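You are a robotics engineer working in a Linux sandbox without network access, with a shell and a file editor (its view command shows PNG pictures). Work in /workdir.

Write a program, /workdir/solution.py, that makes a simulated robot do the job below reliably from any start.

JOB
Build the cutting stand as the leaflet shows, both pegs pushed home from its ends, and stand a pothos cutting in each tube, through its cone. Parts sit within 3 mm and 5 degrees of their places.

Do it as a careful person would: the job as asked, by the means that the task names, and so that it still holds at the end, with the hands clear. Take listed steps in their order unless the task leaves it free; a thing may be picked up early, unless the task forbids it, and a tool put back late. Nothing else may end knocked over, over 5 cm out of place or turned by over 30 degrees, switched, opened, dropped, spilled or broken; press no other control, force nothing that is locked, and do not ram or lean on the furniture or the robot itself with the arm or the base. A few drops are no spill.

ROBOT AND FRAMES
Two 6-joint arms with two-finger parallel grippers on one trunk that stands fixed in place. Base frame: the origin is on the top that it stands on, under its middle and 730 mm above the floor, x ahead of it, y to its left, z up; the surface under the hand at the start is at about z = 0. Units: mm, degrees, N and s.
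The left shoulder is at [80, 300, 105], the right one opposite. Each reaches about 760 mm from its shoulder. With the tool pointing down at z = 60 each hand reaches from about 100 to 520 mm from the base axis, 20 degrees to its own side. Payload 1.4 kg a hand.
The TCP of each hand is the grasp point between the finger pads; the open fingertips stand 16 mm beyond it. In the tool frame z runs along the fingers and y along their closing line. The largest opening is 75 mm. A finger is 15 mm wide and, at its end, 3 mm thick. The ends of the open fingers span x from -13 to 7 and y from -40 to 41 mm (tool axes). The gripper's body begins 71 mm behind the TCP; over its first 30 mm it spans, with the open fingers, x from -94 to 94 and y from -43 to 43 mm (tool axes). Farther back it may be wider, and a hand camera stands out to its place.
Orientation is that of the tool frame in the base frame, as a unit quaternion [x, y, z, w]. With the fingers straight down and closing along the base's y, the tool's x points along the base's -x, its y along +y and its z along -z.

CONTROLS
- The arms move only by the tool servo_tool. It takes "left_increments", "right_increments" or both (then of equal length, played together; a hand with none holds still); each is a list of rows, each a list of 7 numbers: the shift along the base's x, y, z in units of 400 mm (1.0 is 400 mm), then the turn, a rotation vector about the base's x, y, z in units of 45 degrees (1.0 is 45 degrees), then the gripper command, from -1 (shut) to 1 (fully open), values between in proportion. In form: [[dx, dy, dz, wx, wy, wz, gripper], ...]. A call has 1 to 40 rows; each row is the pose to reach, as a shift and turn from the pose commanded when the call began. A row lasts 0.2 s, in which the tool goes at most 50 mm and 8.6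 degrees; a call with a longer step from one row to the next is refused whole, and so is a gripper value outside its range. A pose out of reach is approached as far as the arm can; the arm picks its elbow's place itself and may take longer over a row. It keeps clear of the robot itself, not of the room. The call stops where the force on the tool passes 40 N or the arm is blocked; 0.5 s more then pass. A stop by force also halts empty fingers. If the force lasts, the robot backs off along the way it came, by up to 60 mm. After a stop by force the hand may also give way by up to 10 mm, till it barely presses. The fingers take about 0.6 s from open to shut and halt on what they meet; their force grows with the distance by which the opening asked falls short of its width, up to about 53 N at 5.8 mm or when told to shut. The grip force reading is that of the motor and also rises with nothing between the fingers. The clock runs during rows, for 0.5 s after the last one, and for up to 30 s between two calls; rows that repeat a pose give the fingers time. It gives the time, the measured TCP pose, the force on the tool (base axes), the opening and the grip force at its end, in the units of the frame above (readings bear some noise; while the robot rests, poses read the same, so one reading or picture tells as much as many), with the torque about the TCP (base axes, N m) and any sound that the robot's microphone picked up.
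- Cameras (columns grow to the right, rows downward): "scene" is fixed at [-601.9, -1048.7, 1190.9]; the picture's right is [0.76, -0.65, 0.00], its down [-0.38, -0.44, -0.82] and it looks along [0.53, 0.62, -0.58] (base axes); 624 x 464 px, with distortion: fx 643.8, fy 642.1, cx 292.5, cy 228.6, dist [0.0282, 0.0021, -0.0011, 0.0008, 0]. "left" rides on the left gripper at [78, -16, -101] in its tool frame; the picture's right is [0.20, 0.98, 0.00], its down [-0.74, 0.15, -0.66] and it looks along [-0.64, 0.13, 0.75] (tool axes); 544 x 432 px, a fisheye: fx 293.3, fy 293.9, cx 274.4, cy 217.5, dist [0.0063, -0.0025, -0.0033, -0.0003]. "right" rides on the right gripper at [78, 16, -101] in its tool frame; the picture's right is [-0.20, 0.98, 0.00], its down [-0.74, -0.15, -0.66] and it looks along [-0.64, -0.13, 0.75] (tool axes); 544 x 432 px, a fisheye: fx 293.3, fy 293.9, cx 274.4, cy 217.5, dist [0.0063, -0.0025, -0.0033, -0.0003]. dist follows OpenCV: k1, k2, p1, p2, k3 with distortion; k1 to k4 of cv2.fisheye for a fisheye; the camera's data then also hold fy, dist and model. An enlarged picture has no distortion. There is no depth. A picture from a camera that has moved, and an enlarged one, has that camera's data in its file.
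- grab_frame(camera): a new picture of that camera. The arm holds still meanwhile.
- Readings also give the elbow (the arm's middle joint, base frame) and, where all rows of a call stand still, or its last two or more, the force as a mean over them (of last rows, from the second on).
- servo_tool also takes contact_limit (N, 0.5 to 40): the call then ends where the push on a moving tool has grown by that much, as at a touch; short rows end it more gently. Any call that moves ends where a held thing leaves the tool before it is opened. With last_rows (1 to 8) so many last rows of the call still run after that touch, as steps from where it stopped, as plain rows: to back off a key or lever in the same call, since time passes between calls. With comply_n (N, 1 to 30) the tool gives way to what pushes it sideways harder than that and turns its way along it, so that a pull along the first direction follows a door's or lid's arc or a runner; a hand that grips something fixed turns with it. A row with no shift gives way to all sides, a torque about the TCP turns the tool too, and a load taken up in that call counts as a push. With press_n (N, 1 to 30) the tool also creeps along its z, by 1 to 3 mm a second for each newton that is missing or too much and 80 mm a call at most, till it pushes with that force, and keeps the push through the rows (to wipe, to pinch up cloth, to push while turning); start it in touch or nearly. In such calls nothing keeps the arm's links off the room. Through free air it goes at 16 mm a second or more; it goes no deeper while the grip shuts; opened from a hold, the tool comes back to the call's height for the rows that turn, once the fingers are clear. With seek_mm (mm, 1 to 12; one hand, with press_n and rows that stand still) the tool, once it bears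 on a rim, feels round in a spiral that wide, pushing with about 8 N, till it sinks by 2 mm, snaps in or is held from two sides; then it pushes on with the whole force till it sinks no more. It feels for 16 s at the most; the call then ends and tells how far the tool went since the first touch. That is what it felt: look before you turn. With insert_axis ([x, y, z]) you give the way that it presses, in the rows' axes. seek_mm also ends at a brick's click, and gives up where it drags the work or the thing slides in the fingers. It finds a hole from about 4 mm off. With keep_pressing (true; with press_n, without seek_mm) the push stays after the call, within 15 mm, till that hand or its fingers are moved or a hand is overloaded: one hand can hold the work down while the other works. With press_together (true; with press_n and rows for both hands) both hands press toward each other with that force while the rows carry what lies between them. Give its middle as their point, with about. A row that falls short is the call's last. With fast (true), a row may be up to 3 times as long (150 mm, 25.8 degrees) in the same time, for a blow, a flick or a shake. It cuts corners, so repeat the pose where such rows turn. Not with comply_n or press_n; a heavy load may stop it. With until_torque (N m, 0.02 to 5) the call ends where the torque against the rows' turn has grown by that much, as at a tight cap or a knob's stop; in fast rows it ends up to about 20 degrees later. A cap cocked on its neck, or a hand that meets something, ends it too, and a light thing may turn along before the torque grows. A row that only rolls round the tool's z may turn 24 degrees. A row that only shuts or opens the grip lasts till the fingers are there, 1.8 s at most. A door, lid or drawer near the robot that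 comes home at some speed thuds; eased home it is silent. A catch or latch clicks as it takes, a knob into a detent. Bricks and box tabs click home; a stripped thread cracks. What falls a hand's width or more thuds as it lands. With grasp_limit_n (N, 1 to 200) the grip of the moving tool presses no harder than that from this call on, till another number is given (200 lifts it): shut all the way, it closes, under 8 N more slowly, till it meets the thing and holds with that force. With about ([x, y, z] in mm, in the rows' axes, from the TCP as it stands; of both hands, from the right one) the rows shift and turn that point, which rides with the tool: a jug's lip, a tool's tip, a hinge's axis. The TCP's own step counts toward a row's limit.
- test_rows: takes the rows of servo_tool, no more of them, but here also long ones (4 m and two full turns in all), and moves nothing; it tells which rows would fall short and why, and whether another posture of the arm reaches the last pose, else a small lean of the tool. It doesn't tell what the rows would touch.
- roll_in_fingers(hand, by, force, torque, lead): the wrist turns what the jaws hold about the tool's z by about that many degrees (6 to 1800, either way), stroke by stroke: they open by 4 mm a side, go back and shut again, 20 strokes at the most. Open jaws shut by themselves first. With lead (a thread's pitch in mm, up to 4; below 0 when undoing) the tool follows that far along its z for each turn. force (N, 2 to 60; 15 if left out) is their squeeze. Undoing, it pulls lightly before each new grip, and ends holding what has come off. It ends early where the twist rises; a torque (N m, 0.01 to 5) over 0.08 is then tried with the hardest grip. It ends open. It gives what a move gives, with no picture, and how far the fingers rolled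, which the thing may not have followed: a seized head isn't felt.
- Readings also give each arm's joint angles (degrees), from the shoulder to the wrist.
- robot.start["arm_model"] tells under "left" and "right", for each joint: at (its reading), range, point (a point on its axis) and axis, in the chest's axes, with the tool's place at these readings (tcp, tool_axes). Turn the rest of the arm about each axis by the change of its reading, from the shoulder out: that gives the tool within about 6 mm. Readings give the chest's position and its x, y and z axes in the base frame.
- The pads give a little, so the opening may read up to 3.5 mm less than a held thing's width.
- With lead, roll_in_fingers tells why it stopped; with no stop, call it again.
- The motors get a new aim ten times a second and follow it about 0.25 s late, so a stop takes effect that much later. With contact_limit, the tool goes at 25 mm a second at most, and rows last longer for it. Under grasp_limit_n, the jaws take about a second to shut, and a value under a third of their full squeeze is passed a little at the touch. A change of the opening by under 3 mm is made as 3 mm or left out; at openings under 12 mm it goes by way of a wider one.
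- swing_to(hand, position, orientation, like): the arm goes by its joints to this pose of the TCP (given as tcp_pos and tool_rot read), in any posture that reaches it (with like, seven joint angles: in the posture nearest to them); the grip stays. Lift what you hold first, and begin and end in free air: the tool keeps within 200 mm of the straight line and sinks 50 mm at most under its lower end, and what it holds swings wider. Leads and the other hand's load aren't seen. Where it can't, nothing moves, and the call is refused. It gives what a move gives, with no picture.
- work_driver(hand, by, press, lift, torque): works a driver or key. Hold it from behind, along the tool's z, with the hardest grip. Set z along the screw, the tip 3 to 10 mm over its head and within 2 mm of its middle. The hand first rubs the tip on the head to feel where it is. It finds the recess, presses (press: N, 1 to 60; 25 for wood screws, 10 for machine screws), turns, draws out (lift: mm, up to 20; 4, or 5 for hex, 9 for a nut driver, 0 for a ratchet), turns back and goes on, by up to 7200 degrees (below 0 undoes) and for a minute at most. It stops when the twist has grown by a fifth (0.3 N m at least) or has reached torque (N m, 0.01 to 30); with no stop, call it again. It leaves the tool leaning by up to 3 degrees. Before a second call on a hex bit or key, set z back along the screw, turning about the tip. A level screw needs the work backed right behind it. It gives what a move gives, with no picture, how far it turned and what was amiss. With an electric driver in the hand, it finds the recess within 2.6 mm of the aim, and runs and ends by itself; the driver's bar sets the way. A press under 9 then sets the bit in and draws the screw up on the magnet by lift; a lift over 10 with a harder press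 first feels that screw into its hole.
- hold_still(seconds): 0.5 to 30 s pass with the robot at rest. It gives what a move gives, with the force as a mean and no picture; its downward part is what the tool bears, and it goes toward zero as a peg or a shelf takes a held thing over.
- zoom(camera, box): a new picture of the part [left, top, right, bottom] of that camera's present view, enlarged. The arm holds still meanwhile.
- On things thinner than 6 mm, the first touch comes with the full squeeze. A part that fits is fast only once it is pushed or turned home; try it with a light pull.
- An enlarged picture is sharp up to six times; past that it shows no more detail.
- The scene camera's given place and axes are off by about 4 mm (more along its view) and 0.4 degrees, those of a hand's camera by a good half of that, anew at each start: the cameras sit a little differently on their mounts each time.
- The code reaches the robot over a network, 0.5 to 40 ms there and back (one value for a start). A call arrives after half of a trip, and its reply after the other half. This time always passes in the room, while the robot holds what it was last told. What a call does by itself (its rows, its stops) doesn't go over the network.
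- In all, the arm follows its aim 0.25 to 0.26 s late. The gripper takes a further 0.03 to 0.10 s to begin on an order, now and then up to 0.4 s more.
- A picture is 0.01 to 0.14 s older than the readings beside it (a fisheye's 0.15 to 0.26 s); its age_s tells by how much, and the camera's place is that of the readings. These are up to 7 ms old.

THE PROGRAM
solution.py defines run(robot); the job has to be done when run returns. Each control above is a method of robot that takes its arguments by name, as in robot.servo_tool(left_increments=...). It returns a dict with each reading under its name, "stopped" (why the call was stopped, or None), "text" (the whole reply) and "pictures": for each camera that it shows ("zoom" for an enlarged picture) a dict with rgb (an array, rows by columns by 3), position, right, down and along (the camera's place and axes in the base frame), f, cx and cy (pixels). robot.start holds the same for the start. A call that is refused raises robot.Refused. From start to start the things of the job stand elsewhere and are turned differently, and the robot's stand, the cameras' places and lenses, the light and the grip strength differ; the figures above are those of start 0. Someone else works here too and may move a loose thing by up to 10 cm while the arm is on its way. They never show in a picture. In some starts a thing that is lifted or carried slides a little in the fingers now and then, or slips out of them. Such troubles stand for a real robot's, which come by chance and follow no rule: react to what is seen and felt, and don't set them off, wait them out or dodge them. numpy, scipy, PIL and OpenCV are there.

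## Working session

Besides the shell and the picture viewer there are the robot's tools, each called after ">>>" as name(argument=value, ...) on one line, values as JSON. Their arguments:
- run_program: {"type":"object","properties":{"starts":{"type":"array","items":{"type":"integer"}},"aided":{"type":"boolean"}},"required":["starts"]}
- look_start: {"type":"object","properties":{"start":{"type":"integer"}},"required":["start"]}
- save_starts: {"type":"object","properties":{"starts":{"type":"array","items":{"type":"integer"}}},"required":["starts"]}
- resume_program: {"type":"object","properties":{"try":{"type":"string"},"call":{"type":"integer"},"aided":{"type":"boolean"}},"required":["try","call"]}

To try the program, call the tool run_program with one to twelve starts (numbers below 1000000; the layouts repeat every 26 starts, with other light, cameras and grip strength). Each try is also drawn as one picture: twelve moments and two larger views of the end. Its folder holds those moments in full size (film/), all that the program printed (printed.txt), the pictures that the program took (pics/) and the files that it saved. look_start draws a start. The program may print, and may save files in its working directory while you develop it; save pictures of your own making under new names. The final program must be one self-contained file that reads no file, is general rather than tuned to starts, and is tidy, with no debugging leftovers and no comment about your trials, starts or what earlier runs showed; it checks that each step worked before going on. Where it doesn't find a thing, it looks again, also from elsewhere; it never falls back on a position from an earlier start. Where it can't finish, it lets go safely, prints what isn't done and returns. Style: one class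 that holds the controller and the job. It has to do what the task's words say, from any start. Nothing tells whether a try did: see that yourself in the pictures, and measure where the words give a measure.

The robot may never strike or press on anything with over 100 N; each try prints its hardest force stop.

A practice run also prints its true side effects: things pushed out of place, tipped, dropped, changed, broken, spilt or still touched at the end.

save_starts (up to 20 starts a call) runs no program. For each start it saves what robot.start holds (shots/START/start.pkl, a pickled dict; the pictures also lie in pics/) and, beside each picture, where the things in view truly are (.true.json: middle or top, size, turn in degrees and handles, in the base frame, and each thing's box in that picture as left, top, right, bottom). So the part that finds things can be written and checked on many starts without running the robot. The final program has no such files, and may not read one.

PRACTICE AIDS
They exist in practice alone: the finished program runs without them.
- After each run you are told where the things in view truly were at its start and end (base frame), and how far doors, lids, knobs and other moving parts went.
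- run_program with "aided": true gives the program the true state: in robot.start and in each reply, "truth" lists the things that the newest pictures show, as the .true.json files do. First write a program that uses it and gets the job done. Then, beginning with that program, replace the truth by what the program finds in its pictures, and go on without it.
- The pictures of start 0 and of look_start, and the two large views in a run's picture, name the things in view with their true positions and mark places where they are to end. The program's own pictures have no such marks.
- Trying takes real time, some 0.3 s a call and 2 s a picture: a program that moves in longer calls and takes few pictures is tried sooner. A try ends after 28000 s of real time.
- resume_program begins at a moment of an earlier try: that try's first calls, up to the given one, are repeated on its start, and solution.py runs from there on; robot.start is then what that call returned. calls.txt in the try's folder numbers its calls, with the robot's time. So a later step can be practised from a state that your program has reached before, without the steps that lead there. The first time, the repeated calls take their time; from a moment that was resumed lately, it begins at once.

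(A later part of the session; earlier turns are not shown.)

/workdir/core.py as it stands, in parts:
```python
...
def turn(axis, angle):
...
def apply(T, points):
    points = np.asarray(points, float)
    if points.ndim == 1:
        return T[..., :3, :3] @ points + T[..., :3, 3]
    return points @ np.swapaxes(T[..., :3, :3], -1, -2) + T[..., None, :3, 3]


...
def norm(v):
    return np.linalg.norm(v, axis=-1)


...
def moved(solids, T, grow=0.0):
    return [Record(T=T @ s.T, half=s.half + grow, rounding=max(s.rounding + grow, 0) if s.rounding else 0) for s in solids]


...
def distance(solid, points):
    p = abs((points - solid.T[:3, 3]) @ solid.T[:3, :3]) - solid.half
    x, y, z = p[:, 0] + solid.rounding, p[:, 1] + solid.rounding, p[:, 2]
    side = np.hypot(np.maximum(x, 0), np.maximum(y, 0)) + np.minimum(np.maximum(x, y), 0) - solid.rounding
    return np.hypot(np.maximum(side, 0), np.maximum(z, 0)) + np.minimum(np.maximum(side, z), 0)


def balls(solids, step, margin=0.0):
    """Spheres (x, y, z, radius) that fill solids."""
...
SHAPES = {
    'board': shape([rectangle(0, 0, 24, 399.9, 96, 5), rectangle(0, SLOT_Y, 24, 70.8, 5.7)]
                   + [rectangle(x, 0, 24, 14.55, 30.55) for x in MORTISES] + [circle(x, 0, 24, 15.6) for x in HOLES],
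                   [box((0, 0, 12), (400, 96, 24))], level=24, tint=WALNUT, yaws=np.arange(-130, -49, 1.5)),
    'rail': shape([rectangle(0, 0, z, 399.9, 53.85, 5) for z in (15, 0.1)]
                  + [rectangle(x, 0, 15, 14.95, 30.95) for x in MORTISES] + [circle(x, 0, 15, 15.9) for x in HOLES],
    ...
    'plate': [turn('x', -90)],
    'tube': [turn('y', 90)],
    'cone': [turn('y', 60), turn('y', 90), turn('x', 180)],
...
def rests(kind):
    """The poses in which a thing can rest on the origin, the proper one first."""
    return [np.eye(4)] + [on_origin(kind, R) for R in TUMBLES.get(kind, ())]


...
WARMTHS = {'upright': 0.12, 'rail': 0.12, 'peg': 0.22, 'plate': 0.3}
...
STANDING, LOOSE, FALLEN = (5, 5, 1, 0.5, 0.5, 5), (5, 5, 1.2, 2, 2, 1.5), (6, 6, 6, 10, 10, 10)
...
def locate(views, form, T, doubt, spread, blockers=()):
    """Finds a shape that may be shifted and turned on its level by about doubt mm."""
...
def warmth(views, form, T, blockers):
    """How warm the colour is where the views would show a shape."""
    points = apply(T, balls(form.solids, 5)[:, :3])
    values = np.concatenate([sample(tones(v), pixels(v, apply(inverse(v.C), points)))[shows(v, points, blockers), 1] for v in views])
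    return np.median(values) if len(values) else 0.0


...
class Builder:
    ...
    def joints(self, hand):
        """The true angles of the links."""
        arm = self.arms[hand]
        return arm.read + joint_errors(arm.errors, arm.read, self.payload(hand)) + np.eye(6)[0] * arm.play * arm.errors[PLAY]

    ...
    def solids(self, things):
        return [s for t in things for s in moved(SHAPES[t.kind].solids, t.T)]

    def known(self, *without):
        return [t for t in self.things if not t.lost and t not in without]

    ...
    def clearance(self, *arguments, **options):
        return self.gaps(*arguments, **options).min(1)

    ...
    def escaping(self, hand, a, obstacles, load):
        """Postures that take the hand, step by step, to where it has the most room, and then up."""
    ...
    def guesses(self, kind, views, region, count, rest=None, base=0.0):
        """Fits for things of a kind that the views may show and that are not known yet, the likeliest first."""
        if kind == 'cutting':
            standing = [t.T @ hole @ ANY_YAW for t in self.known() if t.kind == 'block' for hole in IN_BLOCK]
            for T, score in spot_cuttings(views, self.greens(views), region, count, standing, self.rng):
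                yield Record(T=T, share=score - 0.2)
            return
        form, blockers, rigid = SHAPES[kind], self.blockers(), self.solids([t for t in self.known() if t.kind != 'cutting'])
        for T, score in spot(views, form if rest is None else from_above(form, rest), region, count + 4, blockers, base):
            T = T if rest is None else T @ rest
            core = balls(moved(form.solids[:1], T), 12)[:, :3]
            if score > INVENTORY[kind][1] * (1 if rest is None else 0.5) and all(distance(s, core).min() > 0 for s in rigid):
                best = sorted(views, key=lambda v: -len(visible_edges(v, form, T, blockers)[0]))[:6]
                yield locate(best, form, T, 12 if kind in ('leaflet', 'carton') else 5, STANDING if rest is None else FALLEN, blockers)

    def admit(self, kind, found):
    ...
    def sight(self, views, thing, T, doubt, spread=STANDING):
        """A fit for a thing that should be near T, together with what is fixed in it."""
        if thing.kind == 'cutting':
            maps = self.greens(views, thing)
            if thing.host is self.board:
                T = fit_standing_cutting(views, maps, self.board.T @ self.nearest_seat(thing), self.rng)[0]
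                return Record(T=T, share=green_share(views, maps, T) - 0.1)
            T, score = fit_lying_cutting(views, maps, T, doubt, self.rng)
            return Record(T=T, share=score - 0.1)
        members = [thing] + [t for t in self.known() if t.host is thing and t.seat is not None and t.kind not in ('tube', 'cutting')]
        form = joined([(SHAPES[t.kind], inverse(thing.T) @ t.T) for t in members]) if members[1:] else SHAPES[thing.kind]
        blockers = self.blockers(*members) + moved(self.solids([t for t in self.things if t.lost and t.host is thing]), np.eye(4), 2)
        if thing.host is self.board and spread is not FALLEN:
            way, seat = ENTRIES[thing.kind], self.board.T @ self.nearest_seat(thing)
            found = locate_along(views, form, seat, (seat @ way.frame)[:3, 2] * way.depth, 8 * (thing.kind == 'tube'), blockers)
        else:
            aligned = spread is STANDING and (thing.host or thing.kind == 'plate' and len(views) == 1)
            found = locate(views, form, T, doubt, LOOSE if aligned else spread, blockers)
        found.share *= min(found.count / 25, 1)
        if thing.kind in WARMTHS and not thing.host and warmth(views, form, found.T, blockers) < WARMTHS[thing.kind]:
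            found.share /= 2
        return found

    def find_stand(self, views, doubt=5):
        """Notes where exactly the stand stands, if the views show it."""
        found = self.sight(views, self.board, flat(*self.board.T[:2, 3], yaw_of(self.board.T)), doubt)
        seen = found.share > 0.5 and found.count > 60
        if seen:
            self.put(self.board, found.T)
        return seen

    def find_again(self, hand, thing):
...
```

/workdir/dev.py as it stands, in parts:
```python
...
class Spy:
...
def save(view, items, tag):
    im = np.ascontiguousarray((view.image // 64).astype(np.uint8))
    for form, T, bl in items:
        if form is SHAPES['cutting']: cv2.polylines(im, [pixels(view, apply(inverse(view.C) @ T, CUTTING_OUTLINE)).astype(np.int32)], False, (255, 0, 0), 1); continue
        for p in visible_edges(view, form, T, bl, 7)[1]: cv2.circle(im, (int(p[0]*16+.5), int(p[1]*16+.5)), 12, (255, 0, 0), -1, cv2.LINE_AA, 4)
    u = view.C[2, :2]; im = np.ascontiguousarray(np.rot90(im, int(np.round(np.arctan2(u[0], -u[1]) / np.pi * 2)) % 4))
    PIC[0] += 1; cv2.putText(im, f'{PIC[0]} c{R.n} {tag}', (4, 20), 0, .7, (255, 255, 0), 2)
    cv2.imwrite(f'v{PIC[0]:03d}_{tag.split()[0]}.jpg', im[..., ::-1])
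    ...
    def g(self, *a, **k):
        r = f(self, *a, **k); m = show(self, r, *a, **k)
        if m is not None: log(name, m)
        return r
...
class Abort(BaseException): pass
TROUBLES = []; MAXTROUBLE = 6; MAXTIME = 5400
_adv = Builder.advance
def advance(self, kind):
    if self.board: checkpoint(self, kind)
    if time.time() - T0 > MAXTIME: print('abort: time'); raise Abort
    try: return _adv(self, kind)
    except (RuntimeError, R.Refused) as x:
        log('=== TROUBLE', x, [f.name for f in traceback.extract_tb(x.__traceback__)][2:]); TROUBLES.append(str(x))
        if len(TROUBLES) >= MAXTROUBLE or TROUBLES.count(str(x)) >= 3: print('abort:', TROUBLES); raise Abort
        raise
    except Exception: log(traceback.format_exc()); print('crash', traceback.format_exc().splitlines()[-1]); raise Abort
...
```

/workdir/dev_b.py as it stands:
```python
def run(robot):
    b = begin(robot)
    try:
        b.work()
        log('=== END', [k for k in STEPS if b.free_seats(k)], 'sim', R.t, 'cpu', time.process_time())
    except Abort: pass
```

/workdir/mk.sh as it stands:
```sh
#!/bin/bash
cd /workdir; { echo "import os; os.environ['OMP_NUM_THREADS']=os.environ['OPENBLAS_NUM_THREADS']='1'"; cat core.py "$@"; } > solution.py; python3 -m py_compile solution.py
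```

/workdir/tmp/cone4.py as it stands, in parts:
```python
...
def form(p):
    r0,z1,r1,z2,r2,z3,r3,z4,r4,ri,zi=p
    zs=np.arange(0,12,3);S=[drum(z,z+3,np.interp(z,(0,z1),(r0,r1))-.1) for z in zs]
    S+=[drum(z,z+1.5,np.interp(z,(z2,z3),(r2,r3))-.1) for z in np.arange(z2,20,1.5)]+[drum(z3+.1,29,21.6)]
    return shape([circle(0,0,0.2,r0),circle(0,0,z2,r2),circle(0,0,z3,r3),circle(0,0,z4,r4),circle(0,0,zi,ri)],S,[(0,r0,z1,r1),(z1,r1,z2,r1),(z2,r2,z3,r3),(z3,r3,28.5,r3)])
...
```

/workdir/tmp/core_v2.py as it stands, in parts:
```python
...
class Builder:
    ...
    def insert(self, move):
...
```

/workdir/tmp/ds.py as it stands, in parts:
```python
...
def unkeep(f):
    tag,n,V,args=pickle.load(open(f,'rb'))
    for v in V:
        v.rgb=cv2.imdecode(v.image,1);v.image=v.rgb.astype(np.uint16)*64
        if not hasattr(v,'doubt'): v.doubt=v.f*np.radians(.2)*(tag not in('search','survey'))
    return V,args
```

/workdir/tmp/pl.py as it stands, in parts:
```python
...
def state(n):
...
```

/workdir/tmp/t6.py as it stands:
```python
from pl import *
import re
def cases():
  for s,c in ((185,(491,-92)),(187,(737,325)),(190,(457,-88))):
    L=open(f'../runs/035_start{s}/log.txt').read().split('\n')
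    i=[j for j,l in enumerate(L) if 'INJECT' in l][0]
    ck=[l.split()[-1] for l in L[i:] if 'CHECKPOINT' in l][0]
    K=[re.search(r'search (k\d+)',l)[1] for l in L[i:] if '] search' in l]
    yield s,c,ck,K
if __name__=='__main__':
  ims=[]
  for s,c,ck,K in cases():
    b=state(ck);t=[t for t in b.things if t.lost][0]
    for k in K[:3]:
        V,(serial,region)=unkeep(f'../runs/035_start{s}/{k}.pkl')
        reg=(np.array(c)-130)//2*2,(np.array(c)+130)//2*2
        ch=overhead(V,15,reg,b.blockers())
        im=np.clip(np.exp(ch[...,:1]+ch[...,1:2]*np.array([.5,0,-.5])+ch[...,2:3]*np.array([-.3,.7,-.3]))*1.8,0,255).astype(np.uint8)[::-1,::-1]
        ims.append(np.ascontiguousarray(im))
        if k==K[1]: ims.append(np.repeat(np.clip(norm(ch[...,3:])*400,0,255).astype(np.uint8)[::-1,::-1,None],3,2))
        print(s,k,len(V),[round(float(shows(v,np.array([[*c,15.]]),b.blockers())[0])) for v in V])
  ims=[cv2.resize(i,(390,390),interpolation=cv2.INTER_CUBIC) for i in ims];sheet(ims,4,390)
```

View /workdir/tmp/o.png

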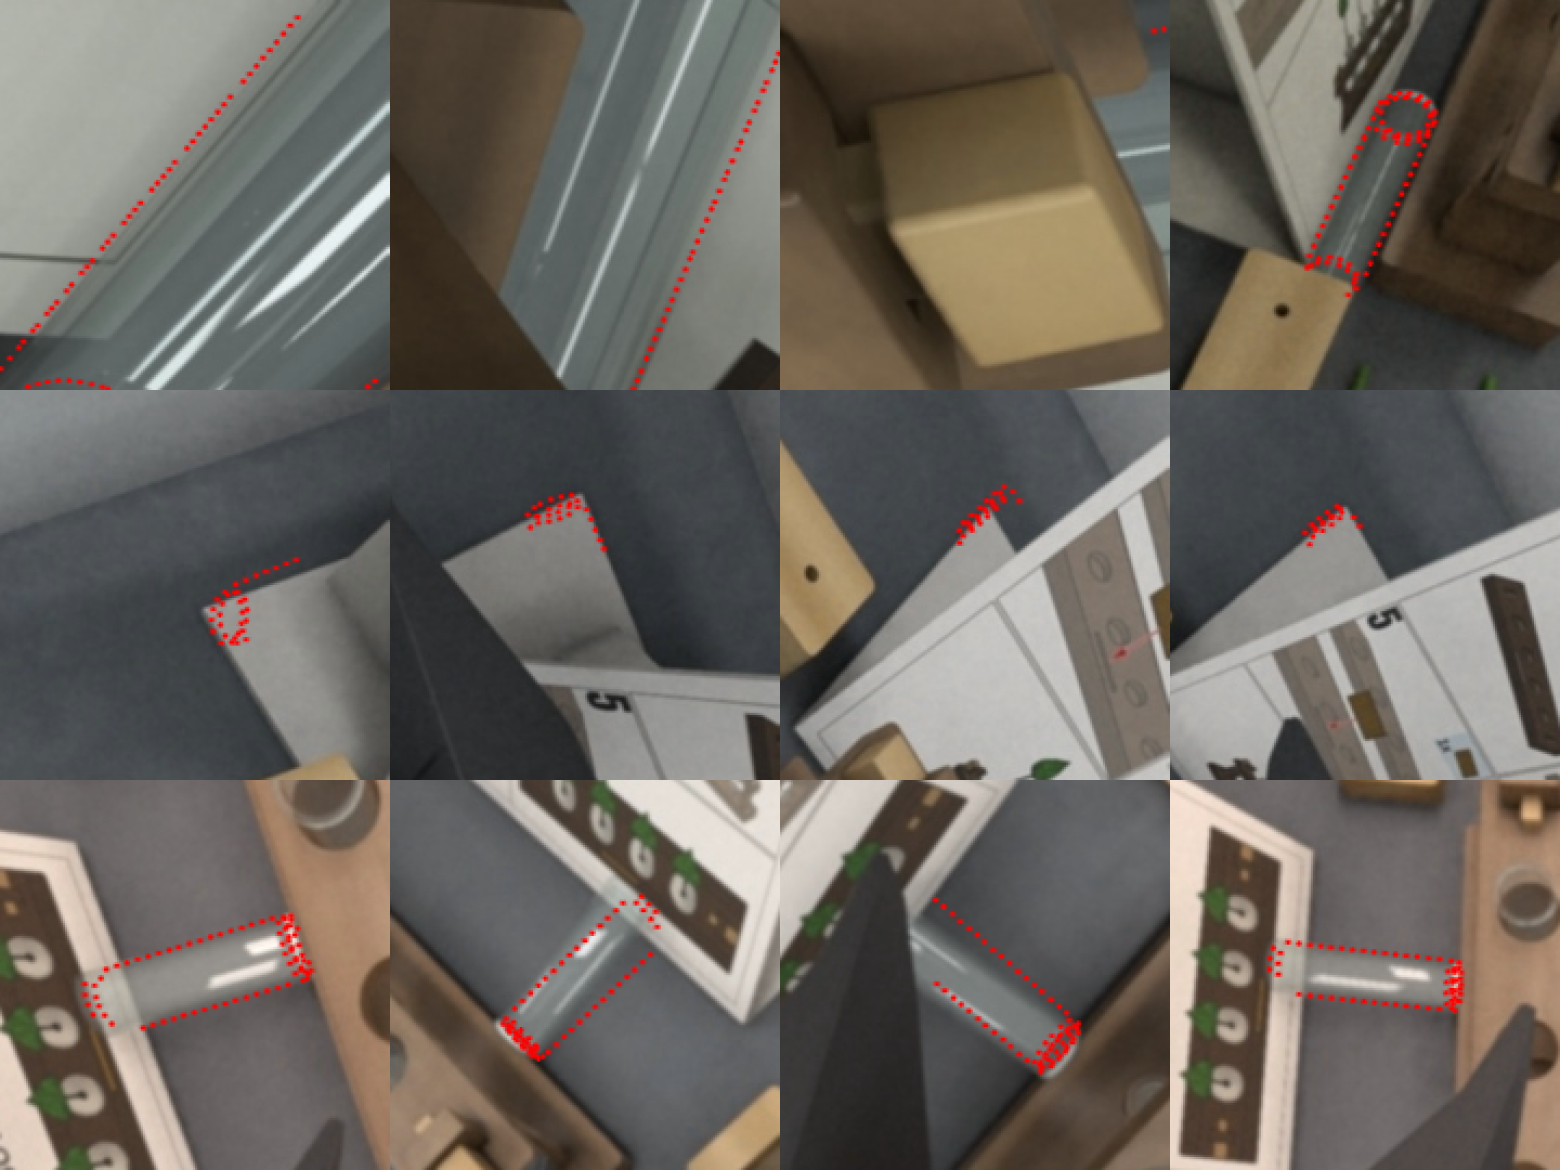

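```bash
cd /workdir/tmp && python3 - <<'E'
import sys
sys.path.insert(0,'/workdir/tmp'); from ed import Ed
e=Ed()
e.rep("    'tube': [turn('y', 90)],","    'tube': [turn('y', 90), turn('y', -90)],")
e.rep("""                yield locate(best, form, T, 12 if kind in ('leaflet', 'carton') else 5, STANDING if rest is None else FALLEN, blockers)
""","""                found = locate(best, form, T, 12 if kind in ('leaflet', 'carton') else 5, STANDING if rest is None else FALLEN, blockers)
                if rest is not None:
                    found.share *= min(found.count / norm(form.solids[0].half) / 2, 1)
                yield found
""")
e.save()
E
cat > u3.py <<'E'
from t6 import *
for s,c,ck,K in cases():
    b=state(ck);t=[t for t in b.things if t.lost][0]
    for k in K[:2]:
        V,(serial,region)=unkeep(f'../runs/035_start{s}/{k}.pkl')
        G=[g for rest in [None]+rests('tube')[1:] for g in b.guesses('tube',V,region,1,rest,0)]
        print(s,k,[(apply(g.T,(0,0,52)).round().tolist(),g.T[:3,2].round(1).tolist(),float(round(g.share,2)),g.count) for g in G if g.share>.25])
E
time python3 u3.py; cat t2.py; cat fall.py
```

```text
185 k127 [([377.0, -132.0, 52.0], [0.0, 0.0, 1.0], 0.28, 143), ([490.0, -91.0, 14.0], [0.0, -1.0, -0.0], 0.55, 341), ([490.0, -93.0, 15.0], [-0.0, 1.0, 0.0], 0.45, 356)]
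185 k152 [([380.0, -253.0, 52.0], [-0.0, 0.0, 1.0], 0.34, 235), ([490.0, -91.0, 14.0], [0.0, -1.0, -0.0], 0.53, 345), ([490.0, -93.0, 14.0], [-0.0, 1.0, 0.0], 0.44, 365)]
187 k118 [([732.0, 327.0, 16.0], [-1.0, -0.0, -0.0], 0.34, 337), ([788.0, 188.0, 10.0], [0.0, -1.0, -0.0], 0.35, 122), ([730.0, 327.0, 16.0], [1.0, 0.0, 0.0], 0.47, 427), ([788.0, 192.0, 10.0], [0.0, 1.0, -0.0], 0.36, 140)]
187 k125 [([653.0, 118.0, 8.0], [0.0, 1.0, -0.1], 0.29, 83), ([493.0, 116.0, 9.0], [-0.0, 1.0, -0.0], 0.63, 123)]
190 k137 [([463.0, -87.0, 13.0], [-1.0, 0.0, -0.1], 0.53, 172), ([459.0, -87.0, 16.0], [1.0, -0.0, 0.0], 0.39, 126)]
190 k156 [([466.0, -87.0, 15.0], [-1.0, 0.0, -0.0], 0.4, 156), ([510.0, 65.0, 16.0], [0.0, -1.0, 0.0], 0.54, 117), ([464.0, -87.0, 14.0], [1.0, -0.0, 0.0], 0.38, 131), ([510.0, 63.0, 16.0], [-0.0, 1.0, -0.0], 0.6, 129)]
from pl import *
import sys
b=state(sys.argv[1]);h='left'
a=b.joints(h);t=b.arms[h].held
print(a,t.T[:3,3],t.T[:3,2])
for o in b.things:
    if o is t: continue
    g=b.clearance(h,a[None],b.solids([o]),load=b.load(h),floor=-99)[0];g2=b.clearance(h,a[None],b.solids([o]),floor=-99)[0]
    if g<39: print(o.kind,o.serial,g,g2)
print('self',b.clearance(h,a[None],[],load=b.load(h)),'room',b.clearance(h,a[None],b.room,load=b.load(h),floor=-99))
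up=b.rising(h,a,160);print(len(up),b.clearance(h,up,b.obstacles(h),load=b.load(h)))
es=b.escaping(h,a,b.obstacles(h),b.load(h));print(len(es),b.clearance(h,es,b.obstacles(h),load=b.load(h)))
im=draw_map(b,None)
def px(P): return np.c_[(800-P[:,1]),(760-P[:,0])].astype(np.int32)
for s in b.arm_solids(h): cv2.polylines(im,[cv2.convexHull(px(corners([s])))],True,(0,0,0),1)
cv2.imwrite('o.png',im)
from pl import *
def upto(n,kind,rng):
    b=state(n)
    for k,seats in STEPS.items():
        L=b.loose(k);m=len(seats) if k!=kind else rng.integers(len(seats))
        for t,s in list(zip(L,seats))[:m]: t.T=b.board.T@s;t.seat=s;t.host=b.board
        if k==kind: return b
def trial(n,kind,ri,rng):
    b=upto(n,kind,rng);t=b.loose(kind)[0]
    for o in b.loose(kind)[1:]: o.kind_='x'
    rest=rests(kind)[ri]
    for _ in range(200):
        T=flat(*rng.uniform((150,-450,0),(520,450,360)))@rest;t.T=T;t.host=None
        if b.gap(t,b.solids([o for o in b.things if o is not t]))>3: break
    t.moves=0;others=b.loose(kind)[1:];lo=b.loose
    b.loose=lambda *k:[x for x in lo(*k) if len(k)>1 or x not in others]
    out=[f'({T[0,3]:.0f},{T[1,3]:.0f},{yaw_of(T@inverse(rest)):.0f})']
    for it in range(7):
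        m=b.next_move(kind,b.free_seats(kind)[:1])
        if not m: return False,out+['STUCK']
        out.append(desc(b,m).split(' ',1)[1]+('' if m.thing is t else '*'))
        if m.seat is not None: return True,out
        m.thing.T=toppled(m.thing.kind,m.leave.stations[0])@m.turn;m.thing.moves+=1;m.thing.host=None
    return False,out
if __name__=='__main__':
  for kind in sys.argv[2:]:
    kind,ris=kind.split(":")
    for ri in map(int,ris):
        rng=np.random.default_rng(ri)
        for k in range(int(sys.argv[1])):
            t0=time.time();n=[0,1,5,9,12,14,23,25][k%8];ok,out=trial(n,kind,ri,rng);print(kind,ri,n,'OK ' if ok else 'BAD',' | '.join(out),f'{time.time()-t0:.0f}s',flush=True)
real	0m44.588s
user	0m44.241s
sys	0m0.324s
```

```bash
cd /workdir/tmp && python3 - <<'E'
import sys
sys.path.insert(0,'/workdir/tmp'); from ed import Ed
e=Ed()
e.rep("""        if thing.kind in WARMTHS and not thing.host and warmth(views, form, found.T, blockers) < WARMTHS[thing.kind]:
            found.share /= 2
        return found
""","""        if thing.kind in WARMTHS and not thing.host and warmth(views, form, found.T, blockers) < WARMTHS[thing.kind]:
            found.share /= 2
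        if found.T[2, 2] < 0.9 and self.sunk(thing, found.T):
            found.share /= 2
        return found

    def sunk(self, thing, T):
        \"\"\"Whether a thing at T would lie partly inside the table or another thing.\"\"\"
        body = balls(moved(SHAPES[thing.kind].solids, T), 5)
        solids = [s for t in self.known(thing) if t.kind != 'cutting' and t.host is not thing for s in self.solids([t])[:1]]
        return min([(body[:, 2] - body[:, 3]).min() + 3] + [(distance(s, body[:, :3]) - body[:, 3]).min() for s in solids]) < -5.5
""")
e.save()
E
cat > u4.py <<'E'
from t6 import *
for s,c,ck,K in cases():
    b=state(ck);t=[t for t in b.things if t.lost][0]
    for k in K[:2]:
        V,(serial,region)=unkeep(f'../runs/035_start{s}/{k}.pkl')
        G=[g for rest in rests('tube')[1:] for g in b.guesses('tube',V,region,1,rest,0)]
        print(s,k,[(apply(g.T,(0,0,52)).round().tolist(),float(round(g.share,2)),bool(b.sunk(t,g.T))) for g in G if g.share>.25])
E
time python3 u4.py; python3 t2.py 183_1931.7; cat > u5.py <<'E'
from pl import *
b=state('183_1931.7');h='left'
obstacles, load = b.obstacles(h), b.load(h)
a = b.escaping(h, b.joints(h), obstacles, load)
gaps = b.clearance(h, a, obstacles, load=load)
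last = gaps[:np.cumprod(gaps >= min(gaps[0] - 2, 5)).sum()].argmax()
print(gaps,last)
E
python3 u5.py
```

```text
185 k127 [([490.0, -91.0, 14.0], 0.55, False), ([490.0, -93.0, 15.0], 0.45, False)]
185 k152 [([490.0, -91.0, 14.0], 0.53, False), ([490.0, -93.0, 14.0], 0.44, False)]
187 k118 [([732.0, 327.0, 16.0], 0.34, False), ([788.0, 188.0, 10.0], 0.35, False), ([730.0, 327.0, 16.0], 0.47, False), ([788.0, 192.0, 10.0], 0.36, False)]
187 k125 [([653.0, 118.0, 8.0], 0.29, True), ([493.0, 116.0, 9.0], 0.63, True)]
190 k137 [([463.0, -87.0, 13.0], 0.53, True), ([459.0, -87.0, 16.0], 0.39, True)]
190 k156 [([466.0, -87.0, 15.0], 0.4, True), ([510.0, 65.0, 16.0], 0.54, True), ([464.0, -87.0, 14.0], 0.38, True), ([510.0, 63.0, 16.0], 0.6, True)]
[ 16.7  41.5  61.9  62.1  -1.4 -83.6] [538.6 546.2  32.1] [ 0.1 -1.   0.2]
leaflet 2 -20.63885520389133 28.574239816346214
block 3 23.359936074044914 35.32400622198115
self [26.5] room [40.]
17 [-20.6 -20.6 -20.6 -20.5 -20.5 -20.4 -20.4 -19.1 -15.2 -10.8  -4.   -4.   -4.5  -0.6   4.    8.6  13.5]
19 [-20.6 -10.7  -3.2  -0.8  -0.9   0.3   0.6   5.4   8.6  14.8  19.7  17.7  16.7  16.6  17.7  19.5  22.   24.4  27.2]
[-20.6 -10.7  -3.2  -0.8  -0.9   0.3   0.6   5.4   8.6  14.8  19.7  17.7  16.7  16.6  17.7  19.5  22.   24.4  27.2] 18
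real	0m44.936s
user	0m44.192s
sys	0m0.469s
```

```bash
cd /workdir && sed -i 's/MAXTROUBLE = 6; MAXTIME = 5400/MAXTROUBLE = 8; MAXTIME = 4300/; s/TROUBLES.count(str(x)) >= 3/TROUBLES.count(str(x)) >= 4/' dev.py && ./mk.sh dev.py dev_b.py && cp core.py tmp/core_v9.py && df -h /workdir | tail -1 && du -sh runs state
```

```text
/dev/vda        252G   21G   61G  25% /
11G	runs
8.6G	state
```

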